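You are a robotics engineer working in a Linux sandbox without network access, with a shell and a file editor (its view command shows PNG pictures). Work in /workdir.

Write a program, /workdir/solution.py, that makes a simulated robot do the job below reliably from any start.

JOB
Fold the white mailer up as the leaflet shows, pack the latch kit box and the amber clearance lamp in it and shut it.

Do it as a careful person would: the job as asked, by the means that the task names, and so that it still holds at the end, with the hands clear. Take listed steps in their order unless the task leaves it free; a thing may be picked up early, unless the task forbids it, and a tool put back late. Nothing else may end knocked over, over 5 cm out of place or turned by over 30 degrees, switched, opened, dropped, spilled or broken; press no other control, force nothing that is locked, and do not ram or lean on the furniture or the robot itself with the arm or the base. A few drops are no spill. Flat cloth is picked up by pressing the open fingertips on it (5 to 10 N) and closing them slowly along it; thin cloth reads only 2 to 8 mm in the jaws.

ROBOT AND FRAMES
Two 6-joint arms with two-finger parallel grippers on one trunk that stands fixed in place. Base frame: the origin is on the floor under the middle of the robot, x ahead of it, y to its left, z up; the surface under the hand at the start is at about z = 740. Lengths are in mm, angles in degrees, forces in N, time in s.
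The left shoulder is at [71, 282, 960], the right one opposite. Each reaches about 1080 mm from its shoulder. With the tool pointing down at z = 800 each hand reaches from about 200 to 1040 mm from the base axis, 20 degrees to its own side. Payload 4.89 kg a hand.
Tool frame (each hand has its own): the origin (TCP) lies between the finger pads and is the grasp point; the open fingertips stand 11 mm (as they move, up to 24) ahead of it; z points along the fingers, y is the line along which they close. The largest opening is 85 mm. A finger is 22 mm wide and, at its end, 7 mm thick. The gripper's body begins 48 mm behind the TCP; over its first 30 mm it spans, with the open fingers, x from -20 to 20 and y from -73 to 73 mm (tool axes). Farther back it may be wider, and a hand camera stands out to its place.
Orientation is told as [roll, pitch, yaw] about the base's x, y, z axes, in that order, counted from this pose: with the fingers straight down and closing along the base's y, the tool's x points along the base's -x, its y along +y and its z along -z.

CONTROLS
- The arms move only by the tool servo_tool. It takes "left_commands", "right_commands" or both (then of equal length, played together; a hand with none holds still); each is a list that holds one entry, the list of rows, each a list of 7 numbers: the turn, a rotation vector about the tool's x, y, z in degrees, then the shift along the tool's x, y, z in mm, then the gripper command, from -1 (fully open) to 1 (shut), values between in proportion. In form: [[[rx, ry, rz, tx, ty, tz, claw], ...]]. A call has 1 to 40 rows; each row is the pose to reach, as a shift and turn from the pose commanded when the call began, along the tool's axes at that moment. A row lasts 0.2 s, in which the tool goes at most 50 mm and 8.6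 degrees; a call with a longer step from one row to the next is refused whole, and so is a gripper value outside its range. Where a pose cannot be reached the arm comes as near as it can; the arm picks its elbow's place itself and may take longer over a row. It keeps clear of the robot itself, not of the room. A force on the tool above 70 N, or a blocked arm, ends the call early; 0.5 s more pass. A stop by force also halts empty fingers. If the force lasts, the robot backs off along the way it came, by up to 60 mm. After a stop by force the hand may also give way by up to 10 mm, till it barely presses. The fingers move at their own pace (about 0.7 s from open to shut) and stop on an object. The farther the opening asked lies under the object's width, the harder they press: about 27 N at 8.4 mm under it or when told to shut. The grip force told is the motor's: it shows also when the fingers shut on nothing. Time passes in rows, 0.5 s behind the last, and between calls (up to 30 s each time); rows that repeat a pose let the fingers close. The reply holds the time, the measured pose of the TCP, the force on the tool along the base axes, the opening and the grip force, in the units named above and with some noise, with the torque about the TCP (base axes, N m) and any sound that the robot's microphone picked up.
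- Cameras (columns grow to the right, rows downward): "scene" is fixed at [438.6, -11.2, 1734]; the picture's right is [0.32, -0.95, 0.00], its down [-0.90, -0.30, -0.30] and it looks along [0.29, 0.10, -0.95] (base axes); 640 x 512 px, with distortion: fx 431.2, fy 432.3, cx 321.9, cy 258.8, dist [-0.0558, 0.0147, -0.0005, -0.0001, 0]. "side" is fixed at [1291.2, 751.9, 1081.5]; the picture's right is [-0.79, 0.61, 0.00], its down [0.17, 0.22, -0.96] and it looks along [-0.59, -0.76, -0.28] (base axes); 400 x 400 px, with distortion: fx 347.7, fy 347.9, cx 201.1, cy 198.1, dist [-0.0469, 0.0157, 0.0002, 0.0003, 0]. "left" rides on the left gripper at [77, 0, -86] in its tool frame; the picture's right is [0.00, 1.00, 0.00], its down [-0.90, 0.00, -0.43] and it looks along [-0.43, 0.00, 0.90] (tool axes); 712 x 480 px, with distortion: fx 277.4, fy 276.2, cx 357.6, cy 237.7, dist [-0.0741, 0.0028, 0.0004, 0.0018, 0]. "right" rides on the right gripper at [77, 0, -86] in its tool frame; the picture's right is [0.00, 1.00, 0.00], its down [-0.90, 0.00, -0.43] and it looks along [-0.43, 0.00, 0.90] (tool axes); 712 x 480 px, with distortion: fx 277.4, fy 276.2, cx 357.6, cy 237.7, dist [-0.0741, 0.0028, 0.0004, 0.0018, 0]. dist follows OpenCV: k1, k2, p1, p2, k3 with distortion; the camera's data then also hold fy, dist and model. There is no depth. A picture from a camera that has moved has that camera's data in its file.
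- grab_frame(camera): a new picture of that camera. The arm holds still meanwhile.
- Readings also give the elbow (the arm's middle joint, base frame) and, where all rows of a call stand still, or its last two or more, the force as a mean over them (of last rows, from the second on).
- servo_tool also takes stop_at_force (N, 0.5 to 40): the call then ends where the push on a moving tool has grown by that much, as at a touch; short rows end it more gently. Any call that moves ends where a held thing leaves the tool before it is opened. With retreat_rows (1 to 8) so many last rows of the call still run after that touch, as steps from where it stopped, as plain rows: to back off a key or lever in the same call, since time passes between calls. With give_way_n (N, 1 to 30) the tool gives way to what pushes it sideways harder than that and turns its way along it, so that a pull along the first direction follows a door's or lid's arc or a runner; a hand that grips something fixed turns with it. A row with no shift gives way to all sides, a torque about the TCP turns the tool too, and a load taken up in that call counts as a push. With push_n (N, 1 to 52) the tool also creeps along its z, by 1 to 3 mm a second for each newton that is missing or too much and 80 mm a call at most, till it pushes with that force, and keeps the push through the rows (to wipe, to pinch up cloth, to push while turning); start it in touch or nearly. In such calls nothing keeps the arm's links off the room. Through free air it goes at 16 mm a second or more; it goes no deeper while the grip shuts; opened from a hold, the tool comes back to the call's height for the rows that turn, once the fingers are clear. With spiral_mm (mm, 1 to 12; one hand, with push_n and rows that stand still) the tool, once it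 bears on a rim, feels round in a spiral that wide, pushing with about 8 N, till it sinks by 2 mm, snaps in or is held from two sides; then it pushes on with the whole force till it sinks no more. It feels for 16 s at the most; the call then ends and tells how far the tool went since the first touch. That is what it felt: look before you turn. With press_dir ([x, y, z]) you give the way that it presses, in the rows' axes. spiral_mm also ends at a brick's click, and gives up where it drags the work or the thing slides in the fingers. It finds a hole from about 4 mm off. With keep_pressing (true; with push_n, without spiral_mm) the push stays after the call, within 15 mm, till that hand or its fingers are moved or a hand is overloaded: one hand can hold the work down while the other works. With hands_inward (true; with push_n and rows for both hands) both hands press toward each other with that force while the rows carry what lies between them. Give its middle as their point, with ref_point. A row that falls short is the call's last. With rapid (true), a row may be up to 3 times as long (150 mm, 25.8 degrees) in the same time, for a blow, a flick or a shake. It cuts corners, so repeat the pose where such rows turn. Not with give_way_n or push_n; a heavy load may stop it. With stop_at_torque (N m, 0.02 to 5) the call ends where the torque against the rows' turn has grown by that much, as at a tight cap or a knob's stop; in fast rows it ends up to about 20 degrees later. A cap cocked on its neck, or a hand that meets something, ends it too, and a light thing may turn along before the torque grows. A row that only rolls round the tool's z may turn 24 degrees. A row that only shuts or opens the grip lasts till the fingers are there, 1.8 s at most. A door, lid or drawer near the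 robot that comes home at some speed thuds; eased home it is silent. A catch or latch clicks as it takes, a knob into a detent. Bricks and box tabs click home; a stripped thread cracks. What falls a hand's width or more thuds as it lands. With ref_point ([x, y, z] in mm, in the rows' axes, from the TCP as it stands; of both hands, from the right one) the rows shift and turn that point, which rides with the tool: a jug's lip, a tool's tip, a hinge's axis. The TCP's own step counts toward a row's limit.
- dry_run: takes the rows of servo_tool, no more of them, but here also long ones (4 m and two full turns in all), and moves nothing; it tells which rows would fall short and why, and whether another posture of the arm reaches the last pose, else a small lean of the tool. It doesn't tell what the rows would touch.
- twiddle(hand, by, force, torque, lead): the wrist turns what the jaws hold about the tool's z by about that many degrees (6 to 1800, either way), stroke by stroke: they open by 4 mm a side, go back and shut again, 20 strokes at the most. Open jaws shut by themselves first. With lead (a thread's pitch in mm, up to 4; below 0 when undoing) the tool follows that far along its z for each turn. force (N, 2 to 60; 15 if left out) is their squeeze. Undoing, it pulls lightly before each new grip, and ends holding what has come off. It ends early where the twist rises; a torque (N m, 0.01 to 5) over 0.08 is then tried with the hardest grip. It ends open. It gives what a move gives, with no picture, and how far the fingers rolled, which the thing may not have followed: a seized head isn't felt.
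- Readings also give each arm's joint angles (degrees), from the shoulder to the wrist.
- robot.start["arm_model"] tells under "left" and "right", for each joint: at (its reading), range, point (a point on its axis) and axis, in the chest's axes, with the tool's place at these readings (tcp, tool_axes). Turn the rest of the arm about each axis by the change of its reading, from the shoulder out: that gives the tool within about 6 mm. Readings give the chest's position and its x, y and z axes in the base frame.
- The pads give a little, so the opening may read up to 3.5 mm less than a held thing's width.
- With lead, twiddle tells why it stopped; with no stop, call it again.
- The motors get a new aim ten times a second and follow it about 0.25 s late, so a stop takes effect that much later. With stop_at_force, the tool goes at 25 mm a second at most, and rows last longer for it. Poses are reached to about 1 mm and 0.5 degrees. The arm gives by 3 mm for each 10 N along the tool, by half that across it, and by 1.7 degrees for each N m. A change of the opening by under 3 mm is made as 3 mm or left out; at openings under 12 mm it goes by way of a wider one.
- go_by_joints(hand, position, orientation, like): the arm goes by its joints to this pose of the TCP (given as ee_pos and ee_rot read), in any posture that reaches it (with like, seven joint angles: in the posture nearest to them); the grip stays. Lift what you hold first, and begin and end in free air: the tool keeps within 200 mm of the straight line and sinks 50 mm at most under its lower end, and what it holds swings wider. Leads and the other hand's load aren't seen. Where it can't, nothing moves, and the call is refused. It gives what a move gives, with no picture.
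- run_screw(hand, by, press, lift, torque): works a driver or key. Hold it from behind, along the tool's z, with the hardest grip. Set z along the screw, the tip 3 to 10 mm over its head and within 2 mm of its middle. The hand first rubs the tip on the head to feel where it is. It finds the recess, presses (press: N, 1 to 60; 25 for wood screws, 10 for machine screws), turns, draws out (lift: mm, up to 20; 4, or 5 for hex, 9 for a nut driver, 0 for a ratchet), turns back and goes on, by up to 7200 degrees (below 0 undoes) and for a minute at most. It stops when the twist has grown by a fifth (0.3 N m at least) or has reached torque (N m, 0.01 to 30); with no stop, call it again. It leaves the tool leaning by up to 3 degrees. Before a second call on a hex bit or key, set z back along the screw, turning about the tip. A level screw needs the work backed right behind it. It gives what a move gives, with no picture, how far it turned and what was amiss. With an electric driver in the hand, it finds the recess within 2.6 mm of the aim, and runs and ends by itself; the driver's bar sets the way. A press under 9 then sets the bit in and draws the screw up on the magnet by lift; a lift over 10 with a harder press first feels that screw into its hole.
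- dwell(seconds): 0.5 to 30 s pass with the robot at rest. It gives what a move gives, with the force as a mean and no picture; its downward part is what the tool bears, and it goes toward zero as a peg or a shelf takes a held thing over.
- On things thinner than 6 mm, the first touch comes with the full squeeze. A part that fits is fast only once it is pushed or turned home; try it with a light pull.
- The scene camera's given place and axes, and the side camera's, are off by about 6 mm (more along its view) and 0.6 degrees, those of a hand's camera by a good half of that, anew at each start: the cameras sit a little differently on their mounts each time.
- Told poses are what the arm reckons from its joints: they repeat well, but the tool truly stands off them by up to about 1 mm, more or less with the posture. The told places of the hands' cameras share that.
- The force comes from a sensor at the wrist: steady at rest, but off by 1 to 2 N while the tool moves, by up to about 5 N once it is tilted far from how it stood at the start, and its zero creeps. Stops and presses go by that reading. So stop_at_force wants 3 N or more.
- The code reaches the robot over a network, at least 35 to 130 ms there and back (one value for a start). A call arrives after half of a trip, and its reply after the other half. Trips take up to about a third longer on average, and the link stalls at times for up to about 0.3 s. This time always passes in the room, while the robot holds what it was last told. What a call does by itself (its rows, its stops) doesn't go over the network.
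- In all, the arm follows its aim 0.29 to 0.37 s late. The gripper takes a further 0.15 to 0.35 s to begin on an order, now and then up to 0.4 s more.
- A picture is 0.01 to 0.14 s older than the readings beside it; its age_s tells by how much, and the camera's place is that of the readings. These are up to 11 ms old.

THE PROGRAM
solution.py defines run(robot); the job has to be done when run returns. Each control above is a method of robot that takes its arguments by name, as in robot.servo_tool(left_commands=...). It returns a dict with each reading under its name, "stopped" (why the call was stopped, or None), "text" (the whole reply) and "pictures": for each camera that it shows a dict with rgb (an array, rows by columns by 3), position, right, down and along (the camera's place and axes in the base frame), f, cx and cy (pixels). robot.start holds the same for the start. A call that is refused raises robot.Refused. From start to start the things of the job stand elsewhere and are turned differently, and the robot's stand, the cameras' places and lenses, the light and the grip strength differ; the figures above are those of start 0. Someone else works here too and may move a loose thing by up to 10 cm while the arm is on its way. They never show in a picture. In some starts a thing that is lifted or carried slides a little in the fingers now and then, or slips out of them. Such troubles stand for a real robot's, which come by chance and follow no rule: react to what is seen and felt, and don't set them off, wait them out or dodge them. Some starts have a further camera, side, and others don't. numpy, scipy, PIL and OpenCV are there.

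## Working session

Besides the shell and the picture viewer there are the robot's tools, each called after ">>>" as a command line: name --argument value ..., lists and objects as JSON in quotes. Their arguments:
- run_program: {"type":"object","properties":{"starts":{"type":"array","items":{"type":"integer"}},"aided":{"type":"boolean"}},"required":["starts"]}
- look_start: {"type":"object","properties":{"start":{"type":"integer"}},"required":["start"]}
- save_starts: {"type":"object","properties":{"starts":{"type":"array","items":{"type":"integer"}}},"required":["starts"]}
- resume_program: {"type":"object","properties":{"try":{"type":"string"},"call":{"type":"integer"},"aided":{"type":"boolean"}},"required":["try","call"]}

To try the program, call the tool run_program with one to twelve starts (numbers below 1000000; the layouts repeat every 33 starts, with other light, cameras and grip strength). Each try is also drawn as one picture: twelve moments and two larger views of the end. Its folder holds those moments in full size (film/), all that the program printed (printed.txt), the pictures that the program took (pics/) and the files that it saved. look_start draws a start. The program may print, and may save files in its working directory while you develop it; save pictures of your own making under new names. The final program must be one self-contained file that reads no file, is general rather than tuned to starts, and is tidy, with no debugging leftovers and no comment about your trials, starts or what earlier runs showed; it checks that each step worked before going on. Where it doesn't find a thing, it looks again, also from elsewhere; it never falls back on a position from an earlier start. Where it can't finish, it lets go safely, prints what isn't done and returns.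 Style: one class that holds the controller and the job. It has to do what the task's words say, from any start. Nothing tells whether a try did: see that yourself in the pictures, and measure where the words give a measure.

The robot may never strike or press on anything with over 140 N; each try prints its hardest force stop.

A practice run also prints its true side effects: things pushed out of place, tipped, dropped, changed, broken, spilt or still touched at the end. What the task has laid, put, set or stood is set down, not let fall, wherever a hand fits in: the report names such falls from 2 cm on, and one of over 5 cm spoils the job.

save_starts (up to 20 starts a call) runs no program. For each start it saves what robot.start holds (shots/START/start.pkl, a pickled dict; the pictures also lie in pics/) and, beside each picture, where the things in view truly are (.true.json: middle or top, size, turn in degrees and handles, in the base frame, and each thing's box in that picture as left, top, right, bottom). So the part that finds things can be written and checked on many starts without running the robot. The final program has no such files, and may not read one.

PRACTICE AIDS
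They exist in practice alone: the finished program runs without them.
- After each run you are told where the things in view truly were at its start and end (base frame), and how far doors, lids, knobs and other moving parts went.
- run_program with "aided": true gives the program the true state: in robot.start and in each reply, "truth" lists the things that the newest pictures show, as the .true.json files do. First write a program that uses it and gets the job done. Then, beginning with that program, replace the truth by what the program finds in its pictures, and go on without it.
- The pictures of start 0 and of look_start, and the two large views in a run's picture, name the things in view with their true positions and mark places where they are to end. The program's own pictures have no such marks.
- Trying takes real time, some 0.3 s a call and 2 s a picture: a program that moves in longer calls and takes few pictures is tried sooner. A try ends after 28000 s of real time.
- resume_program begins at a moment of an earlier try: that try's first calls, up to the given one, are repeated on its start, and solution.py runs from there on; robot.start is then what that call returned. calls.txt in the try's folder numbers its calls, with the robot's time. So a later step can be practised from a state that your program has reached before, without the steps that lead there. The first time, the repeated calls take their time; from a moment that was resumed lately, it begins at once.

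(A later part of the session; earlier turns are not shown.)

```bash
cd /workdir && sed -n 1020,1260p main.py; cat mk.py dev.py st.py x_edge.py x_see.py
```

```text
        tip = centre + Z * (3 + sag(axes, width))
        self.move(side, (tip + 24 * Z, axes, width + 22))
        self.feel_to(side, tip)
        self.grip(side, width - 12)
        self._log('grip')
        if abs(self.opening(side) - width) > 7:
            raise RuntimeError(f'the {thing} is not between the fingers')
        self.carrying = thing
        self.shift(side, 25 * Z, step=12)

    def set_down(self, thing, tip, clearance):
        side = THINGS[thing]['side']
        self.feel_to(side, tip - 5 * Z, 5, slack=20)
        self._log('down')
        self.carrying = None
        self.grip(side, THINGS[thing]['width'] + clearance)

    def look_in(self, thing):
        """The middle of a thing that lies on the mailer's floor, or None."""
        side = THINGS[thing]['side']
        for x in (THINGS[thing]['slot'], 65 * side):
            self.move(side, (vec(x, -22, 170), aim(Z, -Y), 85), hold=2)
            seen = self.spot(self.locate()[side > 0], thing, 0 * X, 120, 1., 2 * HALF_CARD)
            self._seen(thing, seen)
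            if seen:
                break
        self.withdraw(side)
        return seen[0] if seen else None

    def fetch(self, thing):
        """Brings a thing low over the bench and sets it down in the mailer."""
        side, slot, gate = (THINGS[thing][key] for key in ('side', 'slot', 'gate'))
        seen = self.find(thing)
        self.work(side, (vec(260, -20, 140),))
        self.pick(thing, seen)
        self.fetched.add(thing)
        x, y, z = self.pose(side)[0]
        self.move(side, (vec(side * max(side * x, side * gate[0]), y, z),), (vec(*gate, z), PACKING), step=25, hold=2)
        if abs(self.slippage(self.locate()[side > 0], thing, self.pose(side, True)[0])) > 7:
            raise RuntimeError(f'the {thing} has shifted in the fingers')
        place = vec(slot, 3.5, 7 + 2 * HALF_CARD)
        self.move(side, (vec(*gate, 90),), (vec(gate[0], 0, 90),), (vec(slot, 0, 90),), (place + vec(0, -2, 72),),
                  step=25)
        self.feel_to(side, place + 20 * Z, 5)
        self.set_down(thing, place, 7)
        self.move(side, (place + vec(0, -4, 30),), (vec(slot, -20, 100),))

    def pack(self, thing):
        """Packs a thing, unless it lies in the mailer already, and moves it clear of the wings' and the flap's way."""
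        side, berth = THINGS[thing]['side'], vec(THINGS[thing]['berth'], 4, 0)
        self.release()
        at = self.look_in(thing) if thing in self.fetched else None
        if at is None:
            self.fetch(thing)
            at = self.look_in(thing)
        if at is not None and (np.abs(at - berth) > (9, 7, 1)).any():
            self.hold(-side, 'ridge')
            self.move(side, (at + vec(0, -15, 110), PACKING, 0))
            self.drag(side, at + 2 * HALF_CARD * Z, 1.08 * (berth - at))
            self.shift(side, vec(0, -20, 90))
            self.withdraw(side)
            self.release()
            at = self.look_in(thing)
        return at is not None and (np.abs(at - berth) <= (9, 7, 1)).all()

    # ---------------------------------------------------------------- shutting

    @staticmethod
    def wing_pose(angle):
        point = vec(82, 57.5, 114) + 44 * (cos(angle) * X - sin(angle) * Y)
        axes = rot(X, np.interp(angle, (30, 150), (0, 24))) @ aim(lean(20), -Y)
        return against(point, sin(angle) * X + cos(angle) * Y, axes)

    def fold_wing(self, side):
        self.hold(-side, 'ridge')
        self._now('wing', 'lr'[side > 0] + 'wing')
        path = [self.wing_pose(angle) for angle in span(-15, 163, 10)]
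        tip, axes = path[0]
        self.work(side, (vec(200, tip[1] + 10, 120), axes), (tip + 10 * Y,))
        self.overbend(side, path, 10)
        self.withdraw(side)
        return self.check(f'{HAND[side]} wing', 95, 87, 105)

    @staticmethod
    def flap_crease(lid):
        """The middle of the tuck flap's crease, with the lid turned forward from upright by `lid`."""
        return hinged(vec(0, 54, 64.4), Y, 90 + lid, 104.5)[0]

    @property
    def lid_lean(self):
        """How far the lid would be turned forward on an upright back wall, with the flap's crease where it is."""
        return self.folds['lid'] + 1.6 * (self.folds['back wall'] - 90)

    def check_flap(self, expected, least):
        """The tuck flap stands too high to be seen from the waiting pose, so the left hand looks at it from above."""
        self.work(-1, (vec(170, -10, 240), *READY[1:]), ALOFT, hold=3)
        bent = self.check('tuck flap', expected, least, 85)
        self._note('lean', self.lid_lean, self.folds['tuck flap'], self.T.get('lid', {}).get('now', 0) + 1.6 * (self.T.get('back wall', {}).get('now', 90) - 90))
        self.withdraw(-1)
        return bent

    def twist_flap(self):
        """A push would only tip the lid, so the left hand pinches the tuck flap and twists it about its crease."""
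        self.hold(1, 'ridge')
        self._now('flap', 'flap lid')
        path = []
        for angle in span(self.folds['tuck flap'], 88, 8):
            lid = self.lid_lean - (angle - self.folds['tuck flap']) / 8
            out = hinged(0, Y, 90 + lid + angle, 1.)[0]
            path.append((self.flap_crease(lid) + 35 * X + 26 * out, aim(out, X)))
        tip, axes = path[0]
        self.work(-1, (vec(170, -20, 255), axes), (tip - 60 * axes[:, 2], axes, 44))
        self.feel_to(-1, tip * (-1, 1, 1), 6)
        self.grip(-1, 0)
        self._log('pinched')
        self.overbend(-1, path, 5)
        self.grip(-1, 30)
        tip, axes = path[-5]
        self.work(-1, (tip - 50 * axes[:, 2],), (vec(170, -30, 220),))
        return self.check_flap(50, 38)

    def press_flap(self):
        """Bends the tuck flap further, with the flat of the fingertips on its edge, which leaves the lid upright."""
        self.hold(1, 'ridge')
        self._now('press', 'flap lid')
        lid, path = self.lid_lean, []
        for angle in span(35, 120, 8):
            radius, behind = (58.5, 3) if lid + angle < 90 else (44.5, -11)
            point = hinged(self.flap_crease(lid), Y, 90 + lid + angle, radius)[0]
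            path.append((point + vec(15, behind, HALF_CARD), aim(Z, -Y)))
        tip, axes = path[0]
        self.work(-1, (vec(150, -20, 250), axes), (tip + 25 * Z,))
        self.overbend(-1, path, len(path))
        self.work(-1, (tip + 25 * Z,))
        return self.check_flap(69, 60)

    def tuck_pose(self, lid, flap, radius, gap=None):
        """One fingertip on the tuck flap and, unless an opening is given, the other on the lid."""
        point, normal = hinged(self.flap_crease(lid), Y, 90 + lid + flap, radius)
        _, front, height = point + normal * HALF_CARD
        gap = gap or 54 - ((height - 64.4) * sin(lid) - HALF_CARD) / cos(lid) - front
        return vec(15, front + gap / 2, height), aim(Z, X), gap

    def reopen(self):
        """Lifts a half shut lid from under its flap and bends it back, so that it stands up again."""
        self._now('reopen', 'flap lid')
        axes, path = aim(lean(60, -90), X), []
        for lid in span(40, -42, 8):
            point, normal = hinged(vec(0, 54, 64.4), Y, 90 + lid, 85)
            path.append(against(point, -normal, axes))
        self.work(-1, (vec(60, -150, 110), axes, 0), (vec(0, -140, 55),), (vec(0, -72, 55),), (vec(0, -64, 100),),
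                  step=20)
        self.overbend(-1, path, 6)
        self.work(-1, (vec(0, -60, 170),), (vec(150, -60, 200),))
        self.folds['lid'] = -5
        return self.check_flap(50, 38)

    def shut(self):
        """The fingers straddle the flap's crease: one bends the flap in past the front wall, one lowers the lid."""
        self.release()
        self.hold(1, 'ridge')
        if self.folds['lid'] > 15 and not self.reopen() or self.folds['tuck flap'] < 60 and not self.press_flap():
            return False
        self._now('shut', 'flap lid')
        tip, axes, gap = self.tuck_pose(self.lid_lean, 48, 44, 60)
        self.work(-1, (vec(150, -20, 250), axes), (tip + 40 * Z, axes, gap))
        self.work(-1, *[self.tuck_pose(self.lid_lean, flap, 40, gap) for flap in span(48, 112, 10)], hold=2)
        self._log('down', 1)
        path = [self.tuck_pose(lid, 115, 26) for lid in span(0, 70, 4)]
        self.grip(-1, path[0][2])
        self._log('narrow', 1)
        (_, y, _), axes, gap = path[-1]
        self.work(-1, *path, (vec(15, y, 70),), (vec(15, y, 67),), step=4, hold=2)
        self._log('in', 1)
        y += gap / 2 - 48
        self.work(-1, (vec(15, y + 3, 67), axes, 84), hold=3)
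        self.work(-1, (vec(15, y, 62),), step=2, hold=2)
        self._log('low', 1)
        self.work(-1, (vec(15, y, 90),), (vec(18, -38, 90), axes, 0), hold=2)
        self.work(-1, (vec(18, -38, 68),), step=4)
        self.press(-1, 15)
        self._log('pressed', 1)
        self.withdraw(-1, (vec(18, -38, 110),))
        self.release()
        self.folds['tuck flap'] = 89
        return self.check('lid', 91, 85, 92, {'tuck flap': 43})

    # ---------------------------------------------------------------- the job

    def plan(self):
        """The steps in the leaflet's order; each tells whether it worked."""
        steps = [('choose a place', self.choose_place), ('lay the lamp aside', self.clear_lamp),
                 ('lay the blank ready', self.slide), ('check the cameras', self.calibrate),
                 ('raise the back wall', self.raise_back_wall), ('bend the front wall', self.break_front_wall),
                 ('raise the front wall', self.raise_front_wall)]
        steps += [(f'fold the {HAND[side]} {END[end]} ear', self.fold_ear, side, end)
                  for side in (1, -1) for end in (1, -1)]
        steps += [(f'square the {END[end]} wall', self.square_wall, end) for end in END]
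        for side, hand in HAND.items():
            steps += [(f'bend the {hand} wall', self.break_side, side),
                      (f'raise the {hand} wall', self.raise_side, side),
                      (f'lock the {hand} wall', self.lock_side, side)]
        steps += [(f'pack the {thing}', self.pack, thing) for thing in THINGS]
        steps += [(f'fold the {HAND[side]} wing', self.fold_wing, side) for side in (1, -1)]
        return steps + [('bend the tuck flap', self.twist_flap), ('fold the tuck flap', self.press_flap),
                        ('shut the lid', self.shut)]

    def safely(self, step, *arguments):
        """What a step returns, or False if it runs into trouble."""
        try:
            return step(*arguments)
        except Exception as trouble:
            print('Trouble:', trouble)
            self._trouble()
            self.troubled = True
            return False

    def attempt(self, step, *arguments):
        """Tries a step. After any trouble the hands first let go and the mailer is found anew."""
        if self.troubled:
            self.leave()
            self.troubled = False
            if self.calibrated and self.safely(self.restore) is False:
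                return False
        return self.safely(step, *arguments)

    def run(self):
        steps = self.plan()
        for number, (what, *step) in enumerate(steps):
            self._step(what)
            if not any(self.attempt(*step) for _ in range(5)):
                print('Not done:', ', '.join(what for what, *_ in steps[number:]))
                break
        else:
            print('The mailer is folded, packed and shut.')
        self._step('END')
        self.leave()


def run(robot):
    MailerJob(robot).run()
"""mk.py [run[/start] step-prefix] [to=step-prefix] [look] [tries=N] | final"""
import sys,glob,pickle,py_compile,os,re
os.chdir('/workdir')
src=open('main.py').read()
if 'final' in sys.argv:
    src=''.join(l for l in src.splitlines(True) if not l.lstrip().startswith('self._'))
    assert 'self._' not in src
else:
    ns={}; exec(src,ns)
    class R: start=pickle.load(open('shots/0/start.pkl','rb'))
    names=[s[0] for s in ns['MailerJob'](R).plan()]
    full=lambda p:[n for n in names if n.startswith(p)][0]
    a=[x for x in sys.argv[1:] if '=' not in x and x not in('look','lenient','-v')]; kw=dict(x.split('=') for x in sys.argv[1:] if '=' in x)
    st,off,first=None,0,None
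    if a:
        r,_,n=a[0].partition('/'); d=glob.glob(f'runs/{int(r):03d}_*{n and "start"+n}')[0]; S=pickle.load(open(d+'/state.pkl','rb'))
        first=full(a[1]); off,_,st=S[first] if first in S else S['END']
        print('resume',d[5:],off,first)
    src+=open('dev.py').read()+(open(kw['x']).read() if 'x' in kw else '')+f'\nSTATE={st!r}\nOFFSET={off}\nFIRST={first!r}\nLAST={full(kw["to"]) if "to" in kw else None!r}\nLOOK={"look" in sys.argv}\nLENIENT={"lenient" in sys.argv}\nVERBOSE={"-v" in sys.argv}\nTRIES={kw.get("tries",9)}\n'
open('solution.py','w').write(src); py_compile.compile('solution.py',doraise=True)


import pickle, time, traceback
np.set_printoptions(precision=1, suppress=True, linewidth=200)
SHORT = lambda n: ''.join(w[0] for w in n.split()[:-1]).upper() + n.split()[-1]


class Dev(MailerJob):
    def __init__(self, robot):
        super().__init__(robot)
        self.states, self.T, self.log, self.npic = {}, {}, [], [0]
        if STATE: self.__dict__.update(pickle.loads(STATE))

    def plan(self):
        steps = super().plan(); names = [s[0] for s in steps]
        a = names.index(FIRST) if FIRST else 0
        return steps[a:names.index(LAST) + 1 if LAST else None]

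    def run(self):
        super().run()
        pickle.dump(self.log, open('log.pkl', 'wb'))

    def attempt(self, step, *a):
        self.tries = getattr(self, 'tries', 0) + 1
        if self.tries > TRIES: return False
        ok = super().attempt(step, *a)
        if not ok: print('  FAILED', step.__name__, a)
        return ok

    def leave(self):
        if LAST and self.ended: return
        super().leave()

    def _step(self, what):
        self.tries = 0; self.ended = what == 'END'
        n = self.robot._n - 1 + OFFSET
        keep = ('origin', 'yaw', 'wanted', 'sent', 'gap', 'folds', 'mounts', 'holding', 'carrying', 'goal', 'locked', 'calibrated', 'fetched', 'troubled', 'clicks')
        self.states[what] = self.states[n] = n, what, pickle.dumps({k: self.__dict__[k] for k in keep if k in self.__dict__})
        pickle.dump(self.states, open('state.pkl', 'wb')); pickle.dump(self.log, open('log.pkl', 'wb'))
        print(f'== {what} #{n} t={self.last.get("clock", 0):.0f}')

    def look(self, camera):
        grab = self.robot.grab_frame
        r = grab(camera=camera)
        self.T.update({t['name'].replace('white mailer ', '').replace('lid wing', 'wing'): t for t in r.get('truth', [])})
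        class R: grab_frame = staticmethod(lambda camera: r)
        robot, self.robot = self.robot, R
        try: view = super().look(camera)
        finally: self.robot = robot
        view['index'] = self.npic[0]; self.npic[0] += 1
        return view

    def true_frame(self):
        T = self.T
        A, B = ([(0, 0)], [T['white mailer']['centre'][:2]]) if 'white mailer' in T else ([], [])
        flat = lambda n: n in T and abs(T[n]['now']) < 2
        piv = {'front wall': (0, -53.9), 'back wall': (0, 53.9), 'left outer wall': (-93.4, 0), 'right outer wall': (93.4, 0)}
        for sd, k in (('left', -1), ('right', 1)):
            if flat(sd + ' outer wall'): piv[sd + ' wall top'] = (k * 156.3, 0); piv[sd + ' inner wall'] = (k * 163.2, 0)
            if flat('front wall'): piv[sd + ' front ear'] = (k * 89.8, -86.2)
            if flat('back wall'):
                piv[sd + ' back ear'] = (k * 89.8, 86.3); piv['lid'] = (0, 116.9)
        for n, p in piv.items():
            if n in T: A.append(p); B.append(T[n]['pivot'][:2])
        if len(A) < 2: return None
        A, B = np.array(A) @ [1, 1j], np.array(B) @ [1, 1j]
        r = np.sum((B - B.mean()) * np.conj(A - A.mean())); r /= abs(r); c = B.mean() - r * A.mean()
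        return vec(c.real, c.imag, np.degrees(np.angle(r)))

    def fit(self, views, *a, **k):
        entry = dict(kind='fit', total=self.npic, views=[(v['index'], v['camera']) for v in views], origin=self.origin.copy(), yaw=self.yaw, folds=dict(self.folds),
                     mounts={c: m.copy() for c, m in self.mounts.items()}, a=a, k=k, truth=self.true_frame(), angles={n: t['now'] for n, t in self.T.items() if 'now' in t})
        self.log.append(entry)
        return super().fit(views, *a, **k)

    def _fitted(self, folds, hits, misses, doubt, total):
        t = self.true_frame()
        err = '' if t is None else f'ERR {(self.origin - vec(*t[:2], 0))[:2] @ self.axes[:2, :2]} {(self.yaw - t[2] + 180) % 360 - 180:.1f}'
        if t is not None and not VERBOSE and np.linalg.norm(self.origin[:2] - t[:2]) < 1.5 and np.abs(total[:3]).max() < 2 and misses < 0.1 * hits: return
        print(f'   fit {self.origin[:2]} {self.yaw:.1f} moved {total[:3]} n {hits}/{misses} sd {doubt.max():.2f}', err)
        if np.abs(total[-18:]).max() > 0.1: print('   mounts', *[np.round(m, 2).tolist() for m in self.mounts.values()], self.origin[2])

    def locate(self, *a, **k):
        self.T = {}
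        return super().locate(*a, **k)

    def survey(self):
        self.T = {}
        return super().survey()

    def check(self, name, expected, *a, **k):
        ok = super().check(name, expected, *a, **k)
        if not ok and LENIENT:
            print('   CHECK WOULD FAIL', name); self.folds[name] = self.T.get(name, {}).get('now', expected); return True
        return ok

    def _scanned(self, name, angles, scores, lead):
        self.log.append(dict(kind='scan', name=name, scores=scores))
        print(f'   scan {name}: {angles[scores.argmax()]:.1f} lead {lead:.0f} true', self.T.get(name, {}).get('now'), self.angles())

    def angles(self):
        return ' '.join(f"{SHORT(n)}={t['now']:.0f}/{self.folds.get(n, 0):.0f}" for n, t in sorted(self.T.items()) if 'now' in t and (abs(t['now'] - self.folds.get(n, 0)) > 2.5))

    def _log(self, tag, look=0):
        extra = ''
        if look and LOOK:
            self.T = {}
            for cam in ('scene', 'side', 'left', 'right'):
                try: self.look(cam)
                except self.robot.Refused: pass
            extra = self.angles()
        print('  ', tag, *[f"{HAND[s][0]} {self.pose(s, True)[0]} F{self.force(s)} g{self.opening(s):.1f}" for s in HAND if np.linalg.norm(self.pose(s)[0] - mirror(s, READY[0])[0]) > 20], extra)

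    def _note(self, *a):
        if not VERBOSE and a[0] in ('search', 'blob'): return
        print('  ', *[round(float(x), 1) if isinstance(x, (float, np.floating)) else x for x in a])

    def _seen(self, thing, seen):
        t = self.T.get(thing)
        print('   seen', thing, seen and (seen[0][:2], round(np.degrees(np.arctan2(seen[1][1], seen[1][0])) % 180, 1)),
              'true', t and (self.local(vec(*t['centre'])), round((t['yaw'] - self.yaw) % 180, 1), t.get('tilt')))

    def _reply(self):
        stop = self.last['stopped']
        if stop and 'as was asked' not in stop: print('   !!', stop)
        for l in self.last['text'].split('\n'):
            if 'heard' in l or 'reach' in l: print('   **', l)

    def _trouble(self):
        print('   at', ' < '.join(f'{f.name}:{f.lineno}' for f in traceback.extract_tb(__import__('sys').exc_info()[2])[::-1]))
        self._log('trouble', 1)

    def _now(self, *a, **k): pass


def run(robot):
    global CAMS
    CAMS = list(robot.start['pictures']) if not OFFSET else ['side']
    import sys, io
    real = sys.stdout; sys.stdout = open('dev.txt', 'w', buffering=1)
    try: Dev(robot).run()
    finally:
        sys.stdout = real
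        L = open('dev.txt').read().splitlines()
        print('\n'.join(l[:110] for l in L if l.startswith(('Trouble', '  FAILED', 'Not done', 'The mailer')))[:500])
import glob,re,numpy as np,collections
rows=collections.defaultdict(list)
num=lambda s:[float(x) for x in re.findall(r'-?\d+\.?\d*',s)]
for f in sorted(glob.glob('runs/0[4-9]*/dev.txt')):
    L=open(f).read().splitlines(); step=None
    for i,l in enumerate(L):
        if l.startswith('=='): step=l[3:].split(' #')[0]
        if 'does not find the edge' in l: rows[step].append((f[5:-8],'NOEDGE'))
        if re.match(r'   edge -?\d',l):
            e=num(l); hand='l' if step in('raise the back wall','bend the left wall') else 'r'
            m=re.search(r'(?:edge| ) '+hand+r' \[(.*?)\] F\[(.*?)\]',L[i+1].replace('edge l','edge  l').replace('edge r','edge  r').replace(' r [','  r ['))
            p,F=num(m[1]),num(m[2])
            m=re.search(r' '+hand+r' \[(.*?)\] F\[(.*?)\]',L[i+2]) if L[i+2].startswith('   arc') else None
            Fa=num(m[2]) if m else None
            ok=Fa is not None and np.linalg.norm(Fa)>2.5
            rows[step].append((f[5:-8],ok,e,p[2],round(np.hypot(*F[:2]),1),F[2],Fa and round(float(np.linalg.norm(Fa)),1)))
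for s,r in rows.items():
    good=[x for x in r if x[1] is True or x[1] is np.True_]
    print(s,len(r),'good',len(good))
    A=np.array([(x[2][0],x[2][1],x[3]-x[2][1],x[4],x[5],x[6]) for x in good if len(x[2])>2 and x[2][2]<3])
    if len(A): print('  edge,bench,lift,Flat,Fz,Farc',*[np.percentile(A,q,0).round(1) for q in (0,10,50,90,100)],sep='\n     ')
    for x in r:
        if not any(x is g for g in good): print('   BAD',x)


def run(robot):
    import sys
    sys.stdout, real = open('dev.txt', 'w', buffering=1), sys.stdout
    j = Dev(robot)
    j.gap = {-1: 0., 1: 0.}
    def frame():
        j.T = {}
        for c in ('scene', 'right'): j.look(c)
        t = j.true_frame(); j.origin, j.yaw = vec(t[0], t[1], 740), t[2]
    frame()
    for tilt, h in ((0, -1.5), (0, -0.5), (0, 0.3), (0, 0.9), (0, 1.5), (4, -0.5), (-4, -0.5)):
        axes = aim(lean(tilt, 90), X)
        s = sag(axes)
        j.move(1, (vec(-23, -132, 12), axes), hold=2)
        frame()
        j.move(1, (vec(-23, -129, 12), axes), (vec(-23, -129, 3 + s),), (vec(-23, -129, h + s),), step=4, hold=2)
        print('== tilt', tilt, 'h', h)
        j.shift(1, 3 * Y, hold=2)
        for k in range(14):
            j.shift(1, 1.2 * Y, hold=1)
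            p, F = j.pose(1, True)[0], j.force(1)
            print(f'{p[1]:.1f},{p[2] - s:.1f} ({F[1]:.1f},{F[2]:.1f}) L{j.pose(-1, True)[0][1]:.1f}', end=' | ')
            if F[1] < -13 or p[2] - s > 2.5: break
        print()
        j.move(1, (vec(-23, -132, 4),), hold=1)
    sys.stdout = real


def run(robot):
    j = Dev(robot)
    j.gap = {-1: 0., 1: 0.}
    for c in ('scene', 'left', 'right'): j.look(c)
    t = j.true_frame(); j.origin, j.yaw = vec(t[0], t[1], 740), t[2]
    print(t, 'front', j.T.get('front wall', {}).get('now'))
    j._log('start')
    print(j.pose(1, True)[1].round(3).tolist())
```

```bash
cd /workdir && sed -n 148,172p runs/079_start5227/calls.txt | cut -c1-220; cat runs/079_start5227/printed.txt; echo; cat runs/079_start5089/printed.txt; python3 st.py
```

```text
148 262.1 s grab_frame
149 266.4 s servo_tool
150 268.3 s servo_tool
151 270.1 s servo_tool
152 271.4 s servo_tool
153 272.9 s servo_tool
154 274.3 s servo_tool
155 275.6 s servo_tool
156 276.6 s servo_tool
157 277.9 s servo_tool
158 279.8 s servo_tool
159 281.2 s servo_tool
160 282.5 s servo_tool
161 283.8 s servo_tool
162 285.2 s servo_tool
163 286.5 s servo_tool
164 288.0 s servo_tool
165 289.6 s servo_tool
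166 291.1 s servo_tool
167 293.7 s servo_tool
168 293.8 s dry_run
169 297.1 s servo_tool
170 304.5 s servo_tool
171 304.6 s dry_run
172 307.8 s servo_tool
Trouble: the finger does not find the edge of the card
Trouble: the finger does not find the edge of the card
Trouble: the finger does not find the edge of the card
Trouble: the finger does not find the edge of the card
Trouble: the finger does not find the edge of the card
Not done: bend the front wall, raise the front wall, fold the right back ear, fold the right front ear, fold the left back ear, fold the left front ear, square the front wall, square the back wall, bend the left wall, raise the left wall, lock the left wall, bend the right wall, raise the right wall, lock the right wall, pack the latch kit box, pack the amber clearance lamp, fold the right wing, fold the left wing, bend the tuck flap, fold the tuck flap, shut the lid

Not done: lock the left wall, bend the right wall, raise the right wall, lock the right wall, pack the latch kit box, pack the amber clearance lamp, fold the right wing, fold the left wing, bend the tuck flap, fold the tuck flap, shut the lid
raise the back wall 43 good 39
  edge,bench,lift,Flat,Fz,Farc
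     [-5.4 -0.7 -0.2  5.6 -1.   4.6]
     [-4.  -0.5 -0.   6.4 -0.5  5. ]
     [-3.  -0.1  0.2  7.8  0.2  6.4]
     [-1.7  0.2  0.5 10.3  2.1  7.7]
     [-1.2  1.   0.9 10.7  3.   8.9]
   BAD ('048_start22', np.False_, [-3.6, 0.1], 0.5, np.float64(9.0), 0.0, 0.8)
   BAD ('048_start22', np.False_, [4.5, 0.0], -0.1, np.float64(9.6), 1.6, 1.1)
   BAD ('048_start22', np.False_, [3.9, -0.1], 0.0, np.float64(11.8), 0.8, 0.8)
   BAD ('048_start22', np.False_, [4.3, -0.3], 0.0, np.float64(9.6), 2.9, 0.8)
bend the front wall 44 good 39
  edge,bench,lift,Flat,Fz,Farc
     [-5.4 -0.7 -0.1  8.7 -1.3  8. ]
     [-4.5 -0.3 -0.1  9.2 -0.5  8.8]
     [-3.6  0.   0.1 10.6  1.2 10.1]
     [-2.2  0.4  0.5 12.2  2.8 11.5]
     [-1.6  0.9  0.7 13.   4.2 12.7]
   BAD ('048_start16', False, [-4.2, -0.0], 0.2, np.float64(10.3), -0.6, None)
   BAD ('061_start9', np.False_, [-2.8, 0.2, 0.0], 0.3, np.float64(9.1), 1.2, 0.7)
   BAD ('069_start1231', 'NOEDGE')
   BAD ('074_start2162', np.False_, [-4.2, 0.0, 0.0], 0.1, np.float64(8.2), 0.9, 0.8)
   BAD ('080_start5227', False, [-5.2, -0.0, 0.0], 1.0, np.float64(10.9), 0.3, None)
bend the left wall 37 good 37
  edge,bench,lift,Flat,Fz,Farc
     [-2.9 -0.8 -0.3  7.7 -1.   4.9]
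     [-2.9 -0.6  0.1  8.4 -0.4  5.7]
     [-2.  -0.1  0.5  9.4  0.1  6.4]
     [-1.3  0.2  1.2 10.2  0.7  7.2]
     [-1.   0.6  1.6 10.7  1.   7.4]
bend the right wall 36 good 26
  edge,bench,lift,Flat,Fz,Farc
     [-3.  -0.7 -0.1  7.8 -0.6  2.5]
     [-2.7 -0.2  0.   7.9 -0.2  2.6]
     [-1.7  0.1  0.8  8.8  0.2  3. ]
     [-1.2  0.2  1.1 10.4  0.9  4. ]
     [-1.1  1.   1.3 11.7  1.   4.9]
   BAD ('048_start20', np.False_, [3.6, 0.2], 0.3, np.float64(8.7), 1.1, 1.6)
   BAD ('048_start30', np.False_, [4.4, -0.0], 0.8, np.float64(10.3), 0.8, 0.9)
   BAD ('061_start12', np.False_, [-1.4, -0.1, 0.0], -0.1, np.float64(8.4), 0.2, 2.3)
   BAD ('061_start15', np.False_, [-2.0, -0.0, 0.0], 0.8, np.float64(8.7), 0.0, 2.4)
   BAD ('066_start13', np.False_, [-2.4, -0.2, 0.0], 0.0, np.float64(7.8), 0.3, 2.5)
   BAD ('069_start1023', np.False_, [-1.9, -0.3, 0.0], -0.3, np.float64(7.4), -0.8, 1.8)
   BAD ('069_start1058', np.False_, [-2.1, -0.4, 0.0], 0.0, np.float64(8.8), 0.4, 2.4)
   BAD ('069_start1127', np.False_, [-1.6, -0.2, 0.0], 0.1, np.float64(6.9), 0.1, 2.4)
   BAD ('069_start1231', np.False_, [-1.3, -0.6, 0.0], -0.3, np.float64(7.7), 1.2, 2.3)
   BAD ('069_start1269', np.False_, [-2.1, -0.0, 0.0], 0.9, np.float64(8.2), -0.5, 1.6)
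```

```bash
cd /workdir && ls runs | tail -30; sed -n '/bend the front/,/raise the front/p' runs/080_start5227/dev.txt; sed -n '/bend the left/,/pack the latch/p' runs/080_start5089/dev.txt
```

```text
078_start3339
078_start3396
078_start3424
078_start3444
078_start3494
078_start3514
078_start3531
078_start3567
078_start3606
078_start3644
078_start3682
079_start4951
079_start4985
079_start5020
079_start5054
079_start5089
079_start5123
079_start5158
079_start5192
079_start5227
079_start5262
079_start5297
079_start5331
080_start5089
080_start5227
081_start5227
082_start5227
083_start5227
084_start5227
085_start5227
== bend the front wall #133 t=234
   fit [657.6   2.9] -106.5 moved [-0.  -0.2 -0. ] n 770/4 sd 0.17 ERR [ 0.4 -0.2] -0.2
   held l [-44.6 -15.4  10.1] F[ 3.9 -8.2 32. ] g0.0 
   fit [657.7   3. ] -106.5 moved [-0.1  0.  -0. ] n 675/7 sd 0.18 ERR [ 0.2 -0.2] -0.1
   edge -5.2 -0.0 0.0
   edge l [-45.2 -12.5   9.9] F[ 2.5  0.6 29.5] g0.0 r [ -23.4 -118.7    1. ] F[  1.7 -10.8   0.3] g0.0 
   !! stopped in row 7 (left hand): the force on the tool passed its limit at 70 N (the readings are from after the stop); the commanded pose is now the measured one
Trouble: stopped in row 7 (left hand): the force on the tool passed its limit at 70 N (the readings are from after the stop); the commanded pose is now the measured one
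   at play:242 < move:249 < break_crease:752 < break_front_wall:803 < safely:1230
   trouble l [-45.2 -11.5  10.8] F[-0.9 -2.6  8.5] g0.0 r [ -23.  -115.5   16.3] F[ 0.1 -0.8  0.2] g0.0 
  FAILED break_front_wall ()
   search (1.5882219076156616, np.float64(0.0), array([-5. ,  4.1,  0. ]))
   fit [662.9   6.5] -105.7 moved [ 0.1 -0.   0.8] n 356/0 sd 0.23 
   fit [663.1   6.8] -105.7 moved [-0.3  0.1  0. ] n 784/0 sd 0.17 ERR [-0.   0.2] -0.0
   held l [-44.9 -15.5  10. ] F[ 3.2 -8.  33.2] g0.0 
   fit [663.2   6.8] -105.7 moved [-0.   0.1 -0. ] n 685/2 sd 0.18 ERR [0.1 0.1] 0.1
   edge -3.4 0.1 0.0
   edge l [-45.3 -14.1  10.1] F[ 3.8 -1.1 30.9] g0.0 r [ -22.8 -120.3    0.2] F[ -0.1 -10.   -0.5] g0.0 
   arc l [-45.6 -13.   10.2] F[ 3.2  2.  29.9] g0.0 r [-22.9 -88.   54.2] F[ 3.1 -8.3  5.8] g0.0 
   fit [666.3   6.7] -105.0 moved [-0.8  3.1  0.7] n 442/3 sd 0.22 ERR [ 0.4 -0.3] -0.0
   scan front wall: 27.5 lead 230 true 27.0 
   fit [666.4   6.8] -105.0 moved [-0.1 -0.  -0. ] n 686/3 sd 0.17 ERR [ 0.3 -0.3] -0.0
== raise the front wall #217 t=364
== bend the left wall #271 t=489
   edge -2.9 -0.8 0.0
   edge l [-228.5    0.    -0.3] F[-9.2  0.3  0.1] g0.0 r [ 90.3 -18.3   2.4] F[ 2.7 -2.3 26.6] g73.6 
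   arc l [-194.4   -0.1   55.5] F[-3.8  0.3  4. ] g0.0 r [ 90.4 -18.3   2.5] F[ 2.5 -1.9 26.5] g73.6 
   fit [659.9   2.4] -104.8 moved [0.2 0.1 0. ] n 569/1 sd 0.28 ERR [-0.5  0.9] 0.4
   scan left inner wall: 22.5 lead 35 true 22.5 LFear=86/82 RFear=87/84
   fit [659.9   2.4] -104.8 moved [-0. -0. -0.] n 632/1 sd 0.25 ERR [-0.6  0.8] 0.4
== raise the left wall #291 t=519
   under l [-205.6  -19.7    8.4] F[-0.3 -0.5  1.7] g0.0 r [ 90.2 -18.4   2.4] F[ 2.6 -2.  26.2] g73.6 LFear=86/82 LIwall=26/22 LOwall=3/0 RFear=87/84
   over l [-120.2  -20.   112.9] F[-0.5 -1.3  1.4] g0.0 r [ 90.2 -18.3   2.4] F[ 2.3 -2.  26.4] g73.6 LFear=87/82 LIwall=40/22 LOwall=56/0 LWtop=8/0 RFear=87/84
   outer l [-97.8 -19.8  56.4] F[-0.6 -0.7  0.5] g0.0 r [ 90.2 -18.3   2.4] F[ 2.6 -1.8 26.6] g73.6 LBear=90/85 LFear=90/82 LOwall=89/0 RFear=87/84
   top l [-78.1 -19.7  72.2] F[-2.6  0.2  3.9] g0.0 r [ 90.3 -18.3   2.4] F[ 2.6 -1.1 26.4] g73.6 LBear=90/85 LFear=90/82 LIwall=47/22 LOwall=90/0 LWtop=38/0 RFear=87/84
   fit [659.9   2.4] -104.8 moved [-0. -0.  0.] n 478/0 sd 0.36 ERR [-0.6  0.7] 0.4
   scan left outer wall: 45.0 lead 38 true None LWtop=17/28 RBear=89/92 RFear=87/84
   fit [659.9   2.5] -104.8 moved [-0. -0. -0.] n 610/5 sd 0.31 ERR [-0.6  0.7] 0.4
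== lock the left wall #319 t=554
   before l [-205.3  -27.1   96.6] F[-0.3 -0.4  1.7] g48.1 r [ 90.3 -18.2   2.3] F[ 3.4 -1.5 26.8] g73.6 LIwall=24/19 LWtop=17/23 RBear=89/92 RFear=87/84
   caught l [-126.   -20.3   54.7] F[-0.3 -1.4  2.4] g48.1 r [ 90.3 -18.2   2.3] F[ 2.4 -1.  26.2] g73.6 LFear=88/80 LIwall=24/19 LOwall=69/48 LWtop=18/23 RBear=89/92 RFear=87/84
   up l [-73.5 -20.1  61.6] F[-0.4  1.   2.4] g48.1 r [ 90.3 -18.2   2.3] F[ 2.9 -1.1 26.4] g73.6 LFear=90/80 LIwall=51/19 LOwall=90/48 LWtop=45/23 RBear=89/92 RFear=87/84
   down l [-81.1 -20.5  12.3] F[-0.3  0.   2.3] g29.6 r [ 90.3 -18.2   2.3] F[ 2.6 -1.  26.1] g73.6 LFear=89/80 LIwall=83/19 LOwall=88/48 LWtop=76/23 RBear=89/92 RFear=87/84
   shut l [-90.  -20.8  13. ] F[-1.3 -1.8  0.3] g9.2 r [ 90.3 -18.1   2.3] F[ 2.7 -0.5 25.7] g73.6 LFear=90/80 LIwall=110/19 LOwall=90/48 LWtop=70/23 RBear=89/92 RFear=87/84
   fit [660.    2.2] -104.7 moved [0.2 0.1 0.2] n 462/0 sd 0.36 ERR [-0.4  0.8] 0.5
   scan left outer wall: 92.0 lead 29 true None LIwall=109/87 LWtop=70/93 RBear=89/92 RFear=87/84
   fit [660.    2.1] -104.6 moved [0.1 0.  0.1] n 494/0 sd 0.28 ERR [-0.2  0.9] 0.6
   home l [-87.6 -19.4  64.6] F[-1.6 -6.6 35. ] g0.0 r [ 90.2 -18.5   2.5] F[ 3.   2.5 25.2] g73.6 LIwall=62/87 LWtop=98/93 RBear=89/93 RFear=87/84
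   fit [660.2   2.2] -104.9 moved [-0.2  0.2 -0.3] n 468/0 sd 0.37 ERR [-0.4  0.8] 0.4
   scan left outer wall: 49.7 lead -92 true None LIwall=58/87 LWtop=57/93 RBear=89/93 RFear=87/84
   scan left outer wall: 49.7 lead -131 true None LIwall=58/87 LWtop=57/93 RBear=89/93 RFear=87/84
   fit [660.2   2.3] -104.9 moved [-0.1 -0.1 -0. ] n 690/0 sd 0.30 ERR [-0.5  0.8] 0.4
  FAILED lock_side (-1,)
   before l [-201.9  -27.5  101.8] F[ 0.2 -0.9  1.5] g47.7 r [ 90.3 -18.3   2.3] F[ 3.1  0.7 26.2] g73.6 LIwall=58/46 LWtop=57/51 RBear=89/93 RFear=87/84
   caught l [-124.5  -20.5   56.1] F[-0.7 -0.2  1.4] g47.7 r [ 90.3 -18.3   2.3] F[ 3.1  0.9 26.5] g73.6 LBear=87/91 LFear=86/89 LIwall=58/46 LWtop=57/51 RBear=89/93 RFear=87/84
   up l [-74.3 -19.8  61.1] F[-0.9  0.5  0.2] g48.1 r [ 90.4 -18.3   2.3] F[ 2.9  1.1 26.5] g73.6 LIwall=58/46 LOwall=86/51 LWtop=57/51 RBear=89/93 RFear=87/84
   down l [-81.2 -19.6  11.7] F[0.6 0.5 1. ] g31.1 r [ 90.3 -18.4   2.2] F[ 3.1  0.9 26.4] g73.6 LIwall=85/46 LOwall=88/51 LWtop=74/51 RBear=89/93 RFear=87/84
   !! stopped in row 8 (left hand): the held thing left the tool; the commanded pose is now the measured one
   shut l [-90.4 -20.   14.1] F[-1.6 -2.5  0.4] g9.2 r [ 90.3 -18.    1.9] F[ 2.  -4.3 31.2] g73.6 LIwall=110/46 LOwall=90/51 LWtop=70/51 RBear=89/93 RFear=87/84
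   fit [660.5   2.3] -105.0 moved [-0.1  0.4 -0. ] n 466/0 sd 0.36 ERR [-0.2  0.5] 0.7
   scan left outer wall: 89.5 lead 33 true None LIwall=102/87 LWtop=77/93 RBear=89/93 RFear=87/84
   fit [660.5   2.1] -104.9 moved [0.2 0.  0. ] n 504/0 sd 0.28 ERR [0.  0.5] 0.7
   ** heard: click, click
   home l [-84.6 -19.6  63. ] F[ 4.6 -4.1 24.6] g0.0 r [ 90.  -18.1   2. ] F[ 2.8 -1.2 30.2] g73.6 RBear=89/93 RFear=87/84
   fit [660.8   2.5] -105.0 moved [-0.5  0.2 -0.1] n 466/0 sd 0.35 ERR [-0.4  0.7] 0.5
   scan left outer wall: 89.5 lead 27 true None RBear=89/93 RFear=87/84
   fit [660.7   2.4] -105.0 moved [0.2 0.  0. ] n 499/0 sd 0.28 ERR [-0.2  0.7] 0.5
   fit [660.8   2.4] -105.0 moved [-0.1  0.  -0. ] n 495/0 sd 0.28 ERR [-0.3  0.7] 0.5
The mailer is folded, packed and shut.
== END #430 t=670
```

```bash
cd /workdir && ls runs/079_start5089/pics | grep png | sed -n 60,100p | tr '\n' ' '; cat mont.py; sed -n 315,440p runs/079_start5089/calls.txt | awk '{printf "%s:%s:%s ", $1,$2,substr($4,1,2)}'
```

```text
239_scene.png 248_left.png 249_right.png 250_scene.png 257_left.png 258_right.png 259_scene.png 265_left.png 266_right.png 267_scene.png 270_left.png 271_right.png 272_scene.png 275_left.png 276_right.png 277_scene.png 295_left.png 296_right.png 297_scene.png 308_left.png 309_right.png 310_scene.png 319_left.png 320_right.png 321_scene.png 323_left.png 334_left.png 335_right.png 336_scene.png 338_left.png 349_left.png 350_right.png 351_scene.png 353_left.png 363_left.png 364_right.png 365_scene.png 367_left.png 377_left.png 378_right.png 379_scene.png import sys,cv2,numpy as np,glob
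# mont.py run out cols scale pattern-or-names
r,_,n=sys.argv[1].partition('/'); run=glob.glob(f'/workdir/runs/{int(r):03d}_*{n and "start"+n}')[0]; cols=int(sys.argv[2]); sc=float(sys.argv[3])
fs=sorted(glob.glob(run+'/pics/*.png')); fs=[f for f in fs if '/000_' not in f]
sel=sys.argv[4] if len(sys.argv)>4 else ':'
if sel=='film': fs=sorted(glob.glob(run+'/film/*.png'))
elif ':' in sel: fs=eval(f'fs[{sel}]')
else: fs=[fs[int(k)] for k in sel.split(',')]
ims=[]
for f in fs:
    im=cv2.imread(f)
    if 'side' in f: im=cv2.resize(im[110:330,40:366],(712,480),interpolation=cv2.INTER_CUBIC)
    if 'scene' in f and len(sys.argv)>5:
        x,y=map(int,sys.argv[5].split(',')); im=cv2.resize(im[y-100:y+100,x-148:x+148],(712,480),interpolation=cv2.INTER_CUBIC)
    c=np.zeros((480,712,3),'u1'); im=im[:480,:712]; c[:im.shape[0],:im.shape[1]]=im
    c=cv2.resize(c,None,fx=sc,fy=sc,interpolation=cv2.INTER_AREA); cv2.putText(c,f.split('/')[-1][:-4],(5,18),0,.6,(0,0,255),2); ims.append(c)
while len(ims)%cols: ims.append(ims[0]*0)
cv2.imwrite('/workdir/v/a.png',np.vstack([np.hstack(ims[i:i+cols]) for i in range(0,len(ims),cols)]))
315:640.7:gr 316:645.6:se 317:645.7:gr 318:650.1:se 319:653.5:se 320:656.8:se 321:659.8:se 322:664.5:se 323:667.1:se 324:668.9:se 325:670.8:se 326:673.8:se 327:673.9:gr 328:674.0:gr 329:674.2:gr 330:679.2:se 331:679.3:gr 332:683.7:se 333:686.9:se 334:690.2:se 335:693.0:se 336:697.8:se 337:700.7:se 338:702.4:se 339:704.4:se 340:707.4:se 341:707.5:gr 342:707.6:gr 343:707.8:gr 344:712.9:se 345:713.0:gr 346:717.4:se 347:720.8:se 348:720.9:dr 349:722.7:se 350:724.4:se 351:724.6:dr 352:727.3:se 353:731.2:se 
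```

```bash
cd /workdir && ls runs/079_start5089/pics | grep png | wc -l; python3 mont.py 79/5089 3 0.75 71:92; sed -n 270,320p runs/079_start5089/calls.txt | awk '{printf "%s:%s:%s ", $1,$2,substr($4,1,2)}'
```

```text
101
270:535.7:se 271:540.0:se 272:543.4:se 273:548.0:se 274:548.1:gr 275:548.2:gr 276:548.4:gr 277:551.4:se 278:554.8:se 279:557.7:se 280:562.5:se 281:565.5:se 282:567.2:se 283:569.2:se 284:572.1:se 285:572.2:gr 286:572.4:gr 287:572.5:gr 288:577.5:se 289:577.6:gr 290:582.0:se 291:585.4:se 292:588.8:se 293:591.6:se 294:596.3:se 295:600.0:se 296:601.8:se 297:603.7:se 298:606.7:se 299:606.8:gr 300:606.9:gr 301:607.1:gr 302:612.1:se 303:612.2:gr 304:616.6:se 305:619.8:se 306:623.1:se 307:625.9:se 308:630.7:se 309:633.7:se 310:635.4:se 311:637.4:se 312:640.3:se 313:640.5:gr 314:640.6:gr 315:640.7:gr 316:645.6:se 317:645.7:gr 318:650.1:se 319:653.5:se 320:656.8:se 
```

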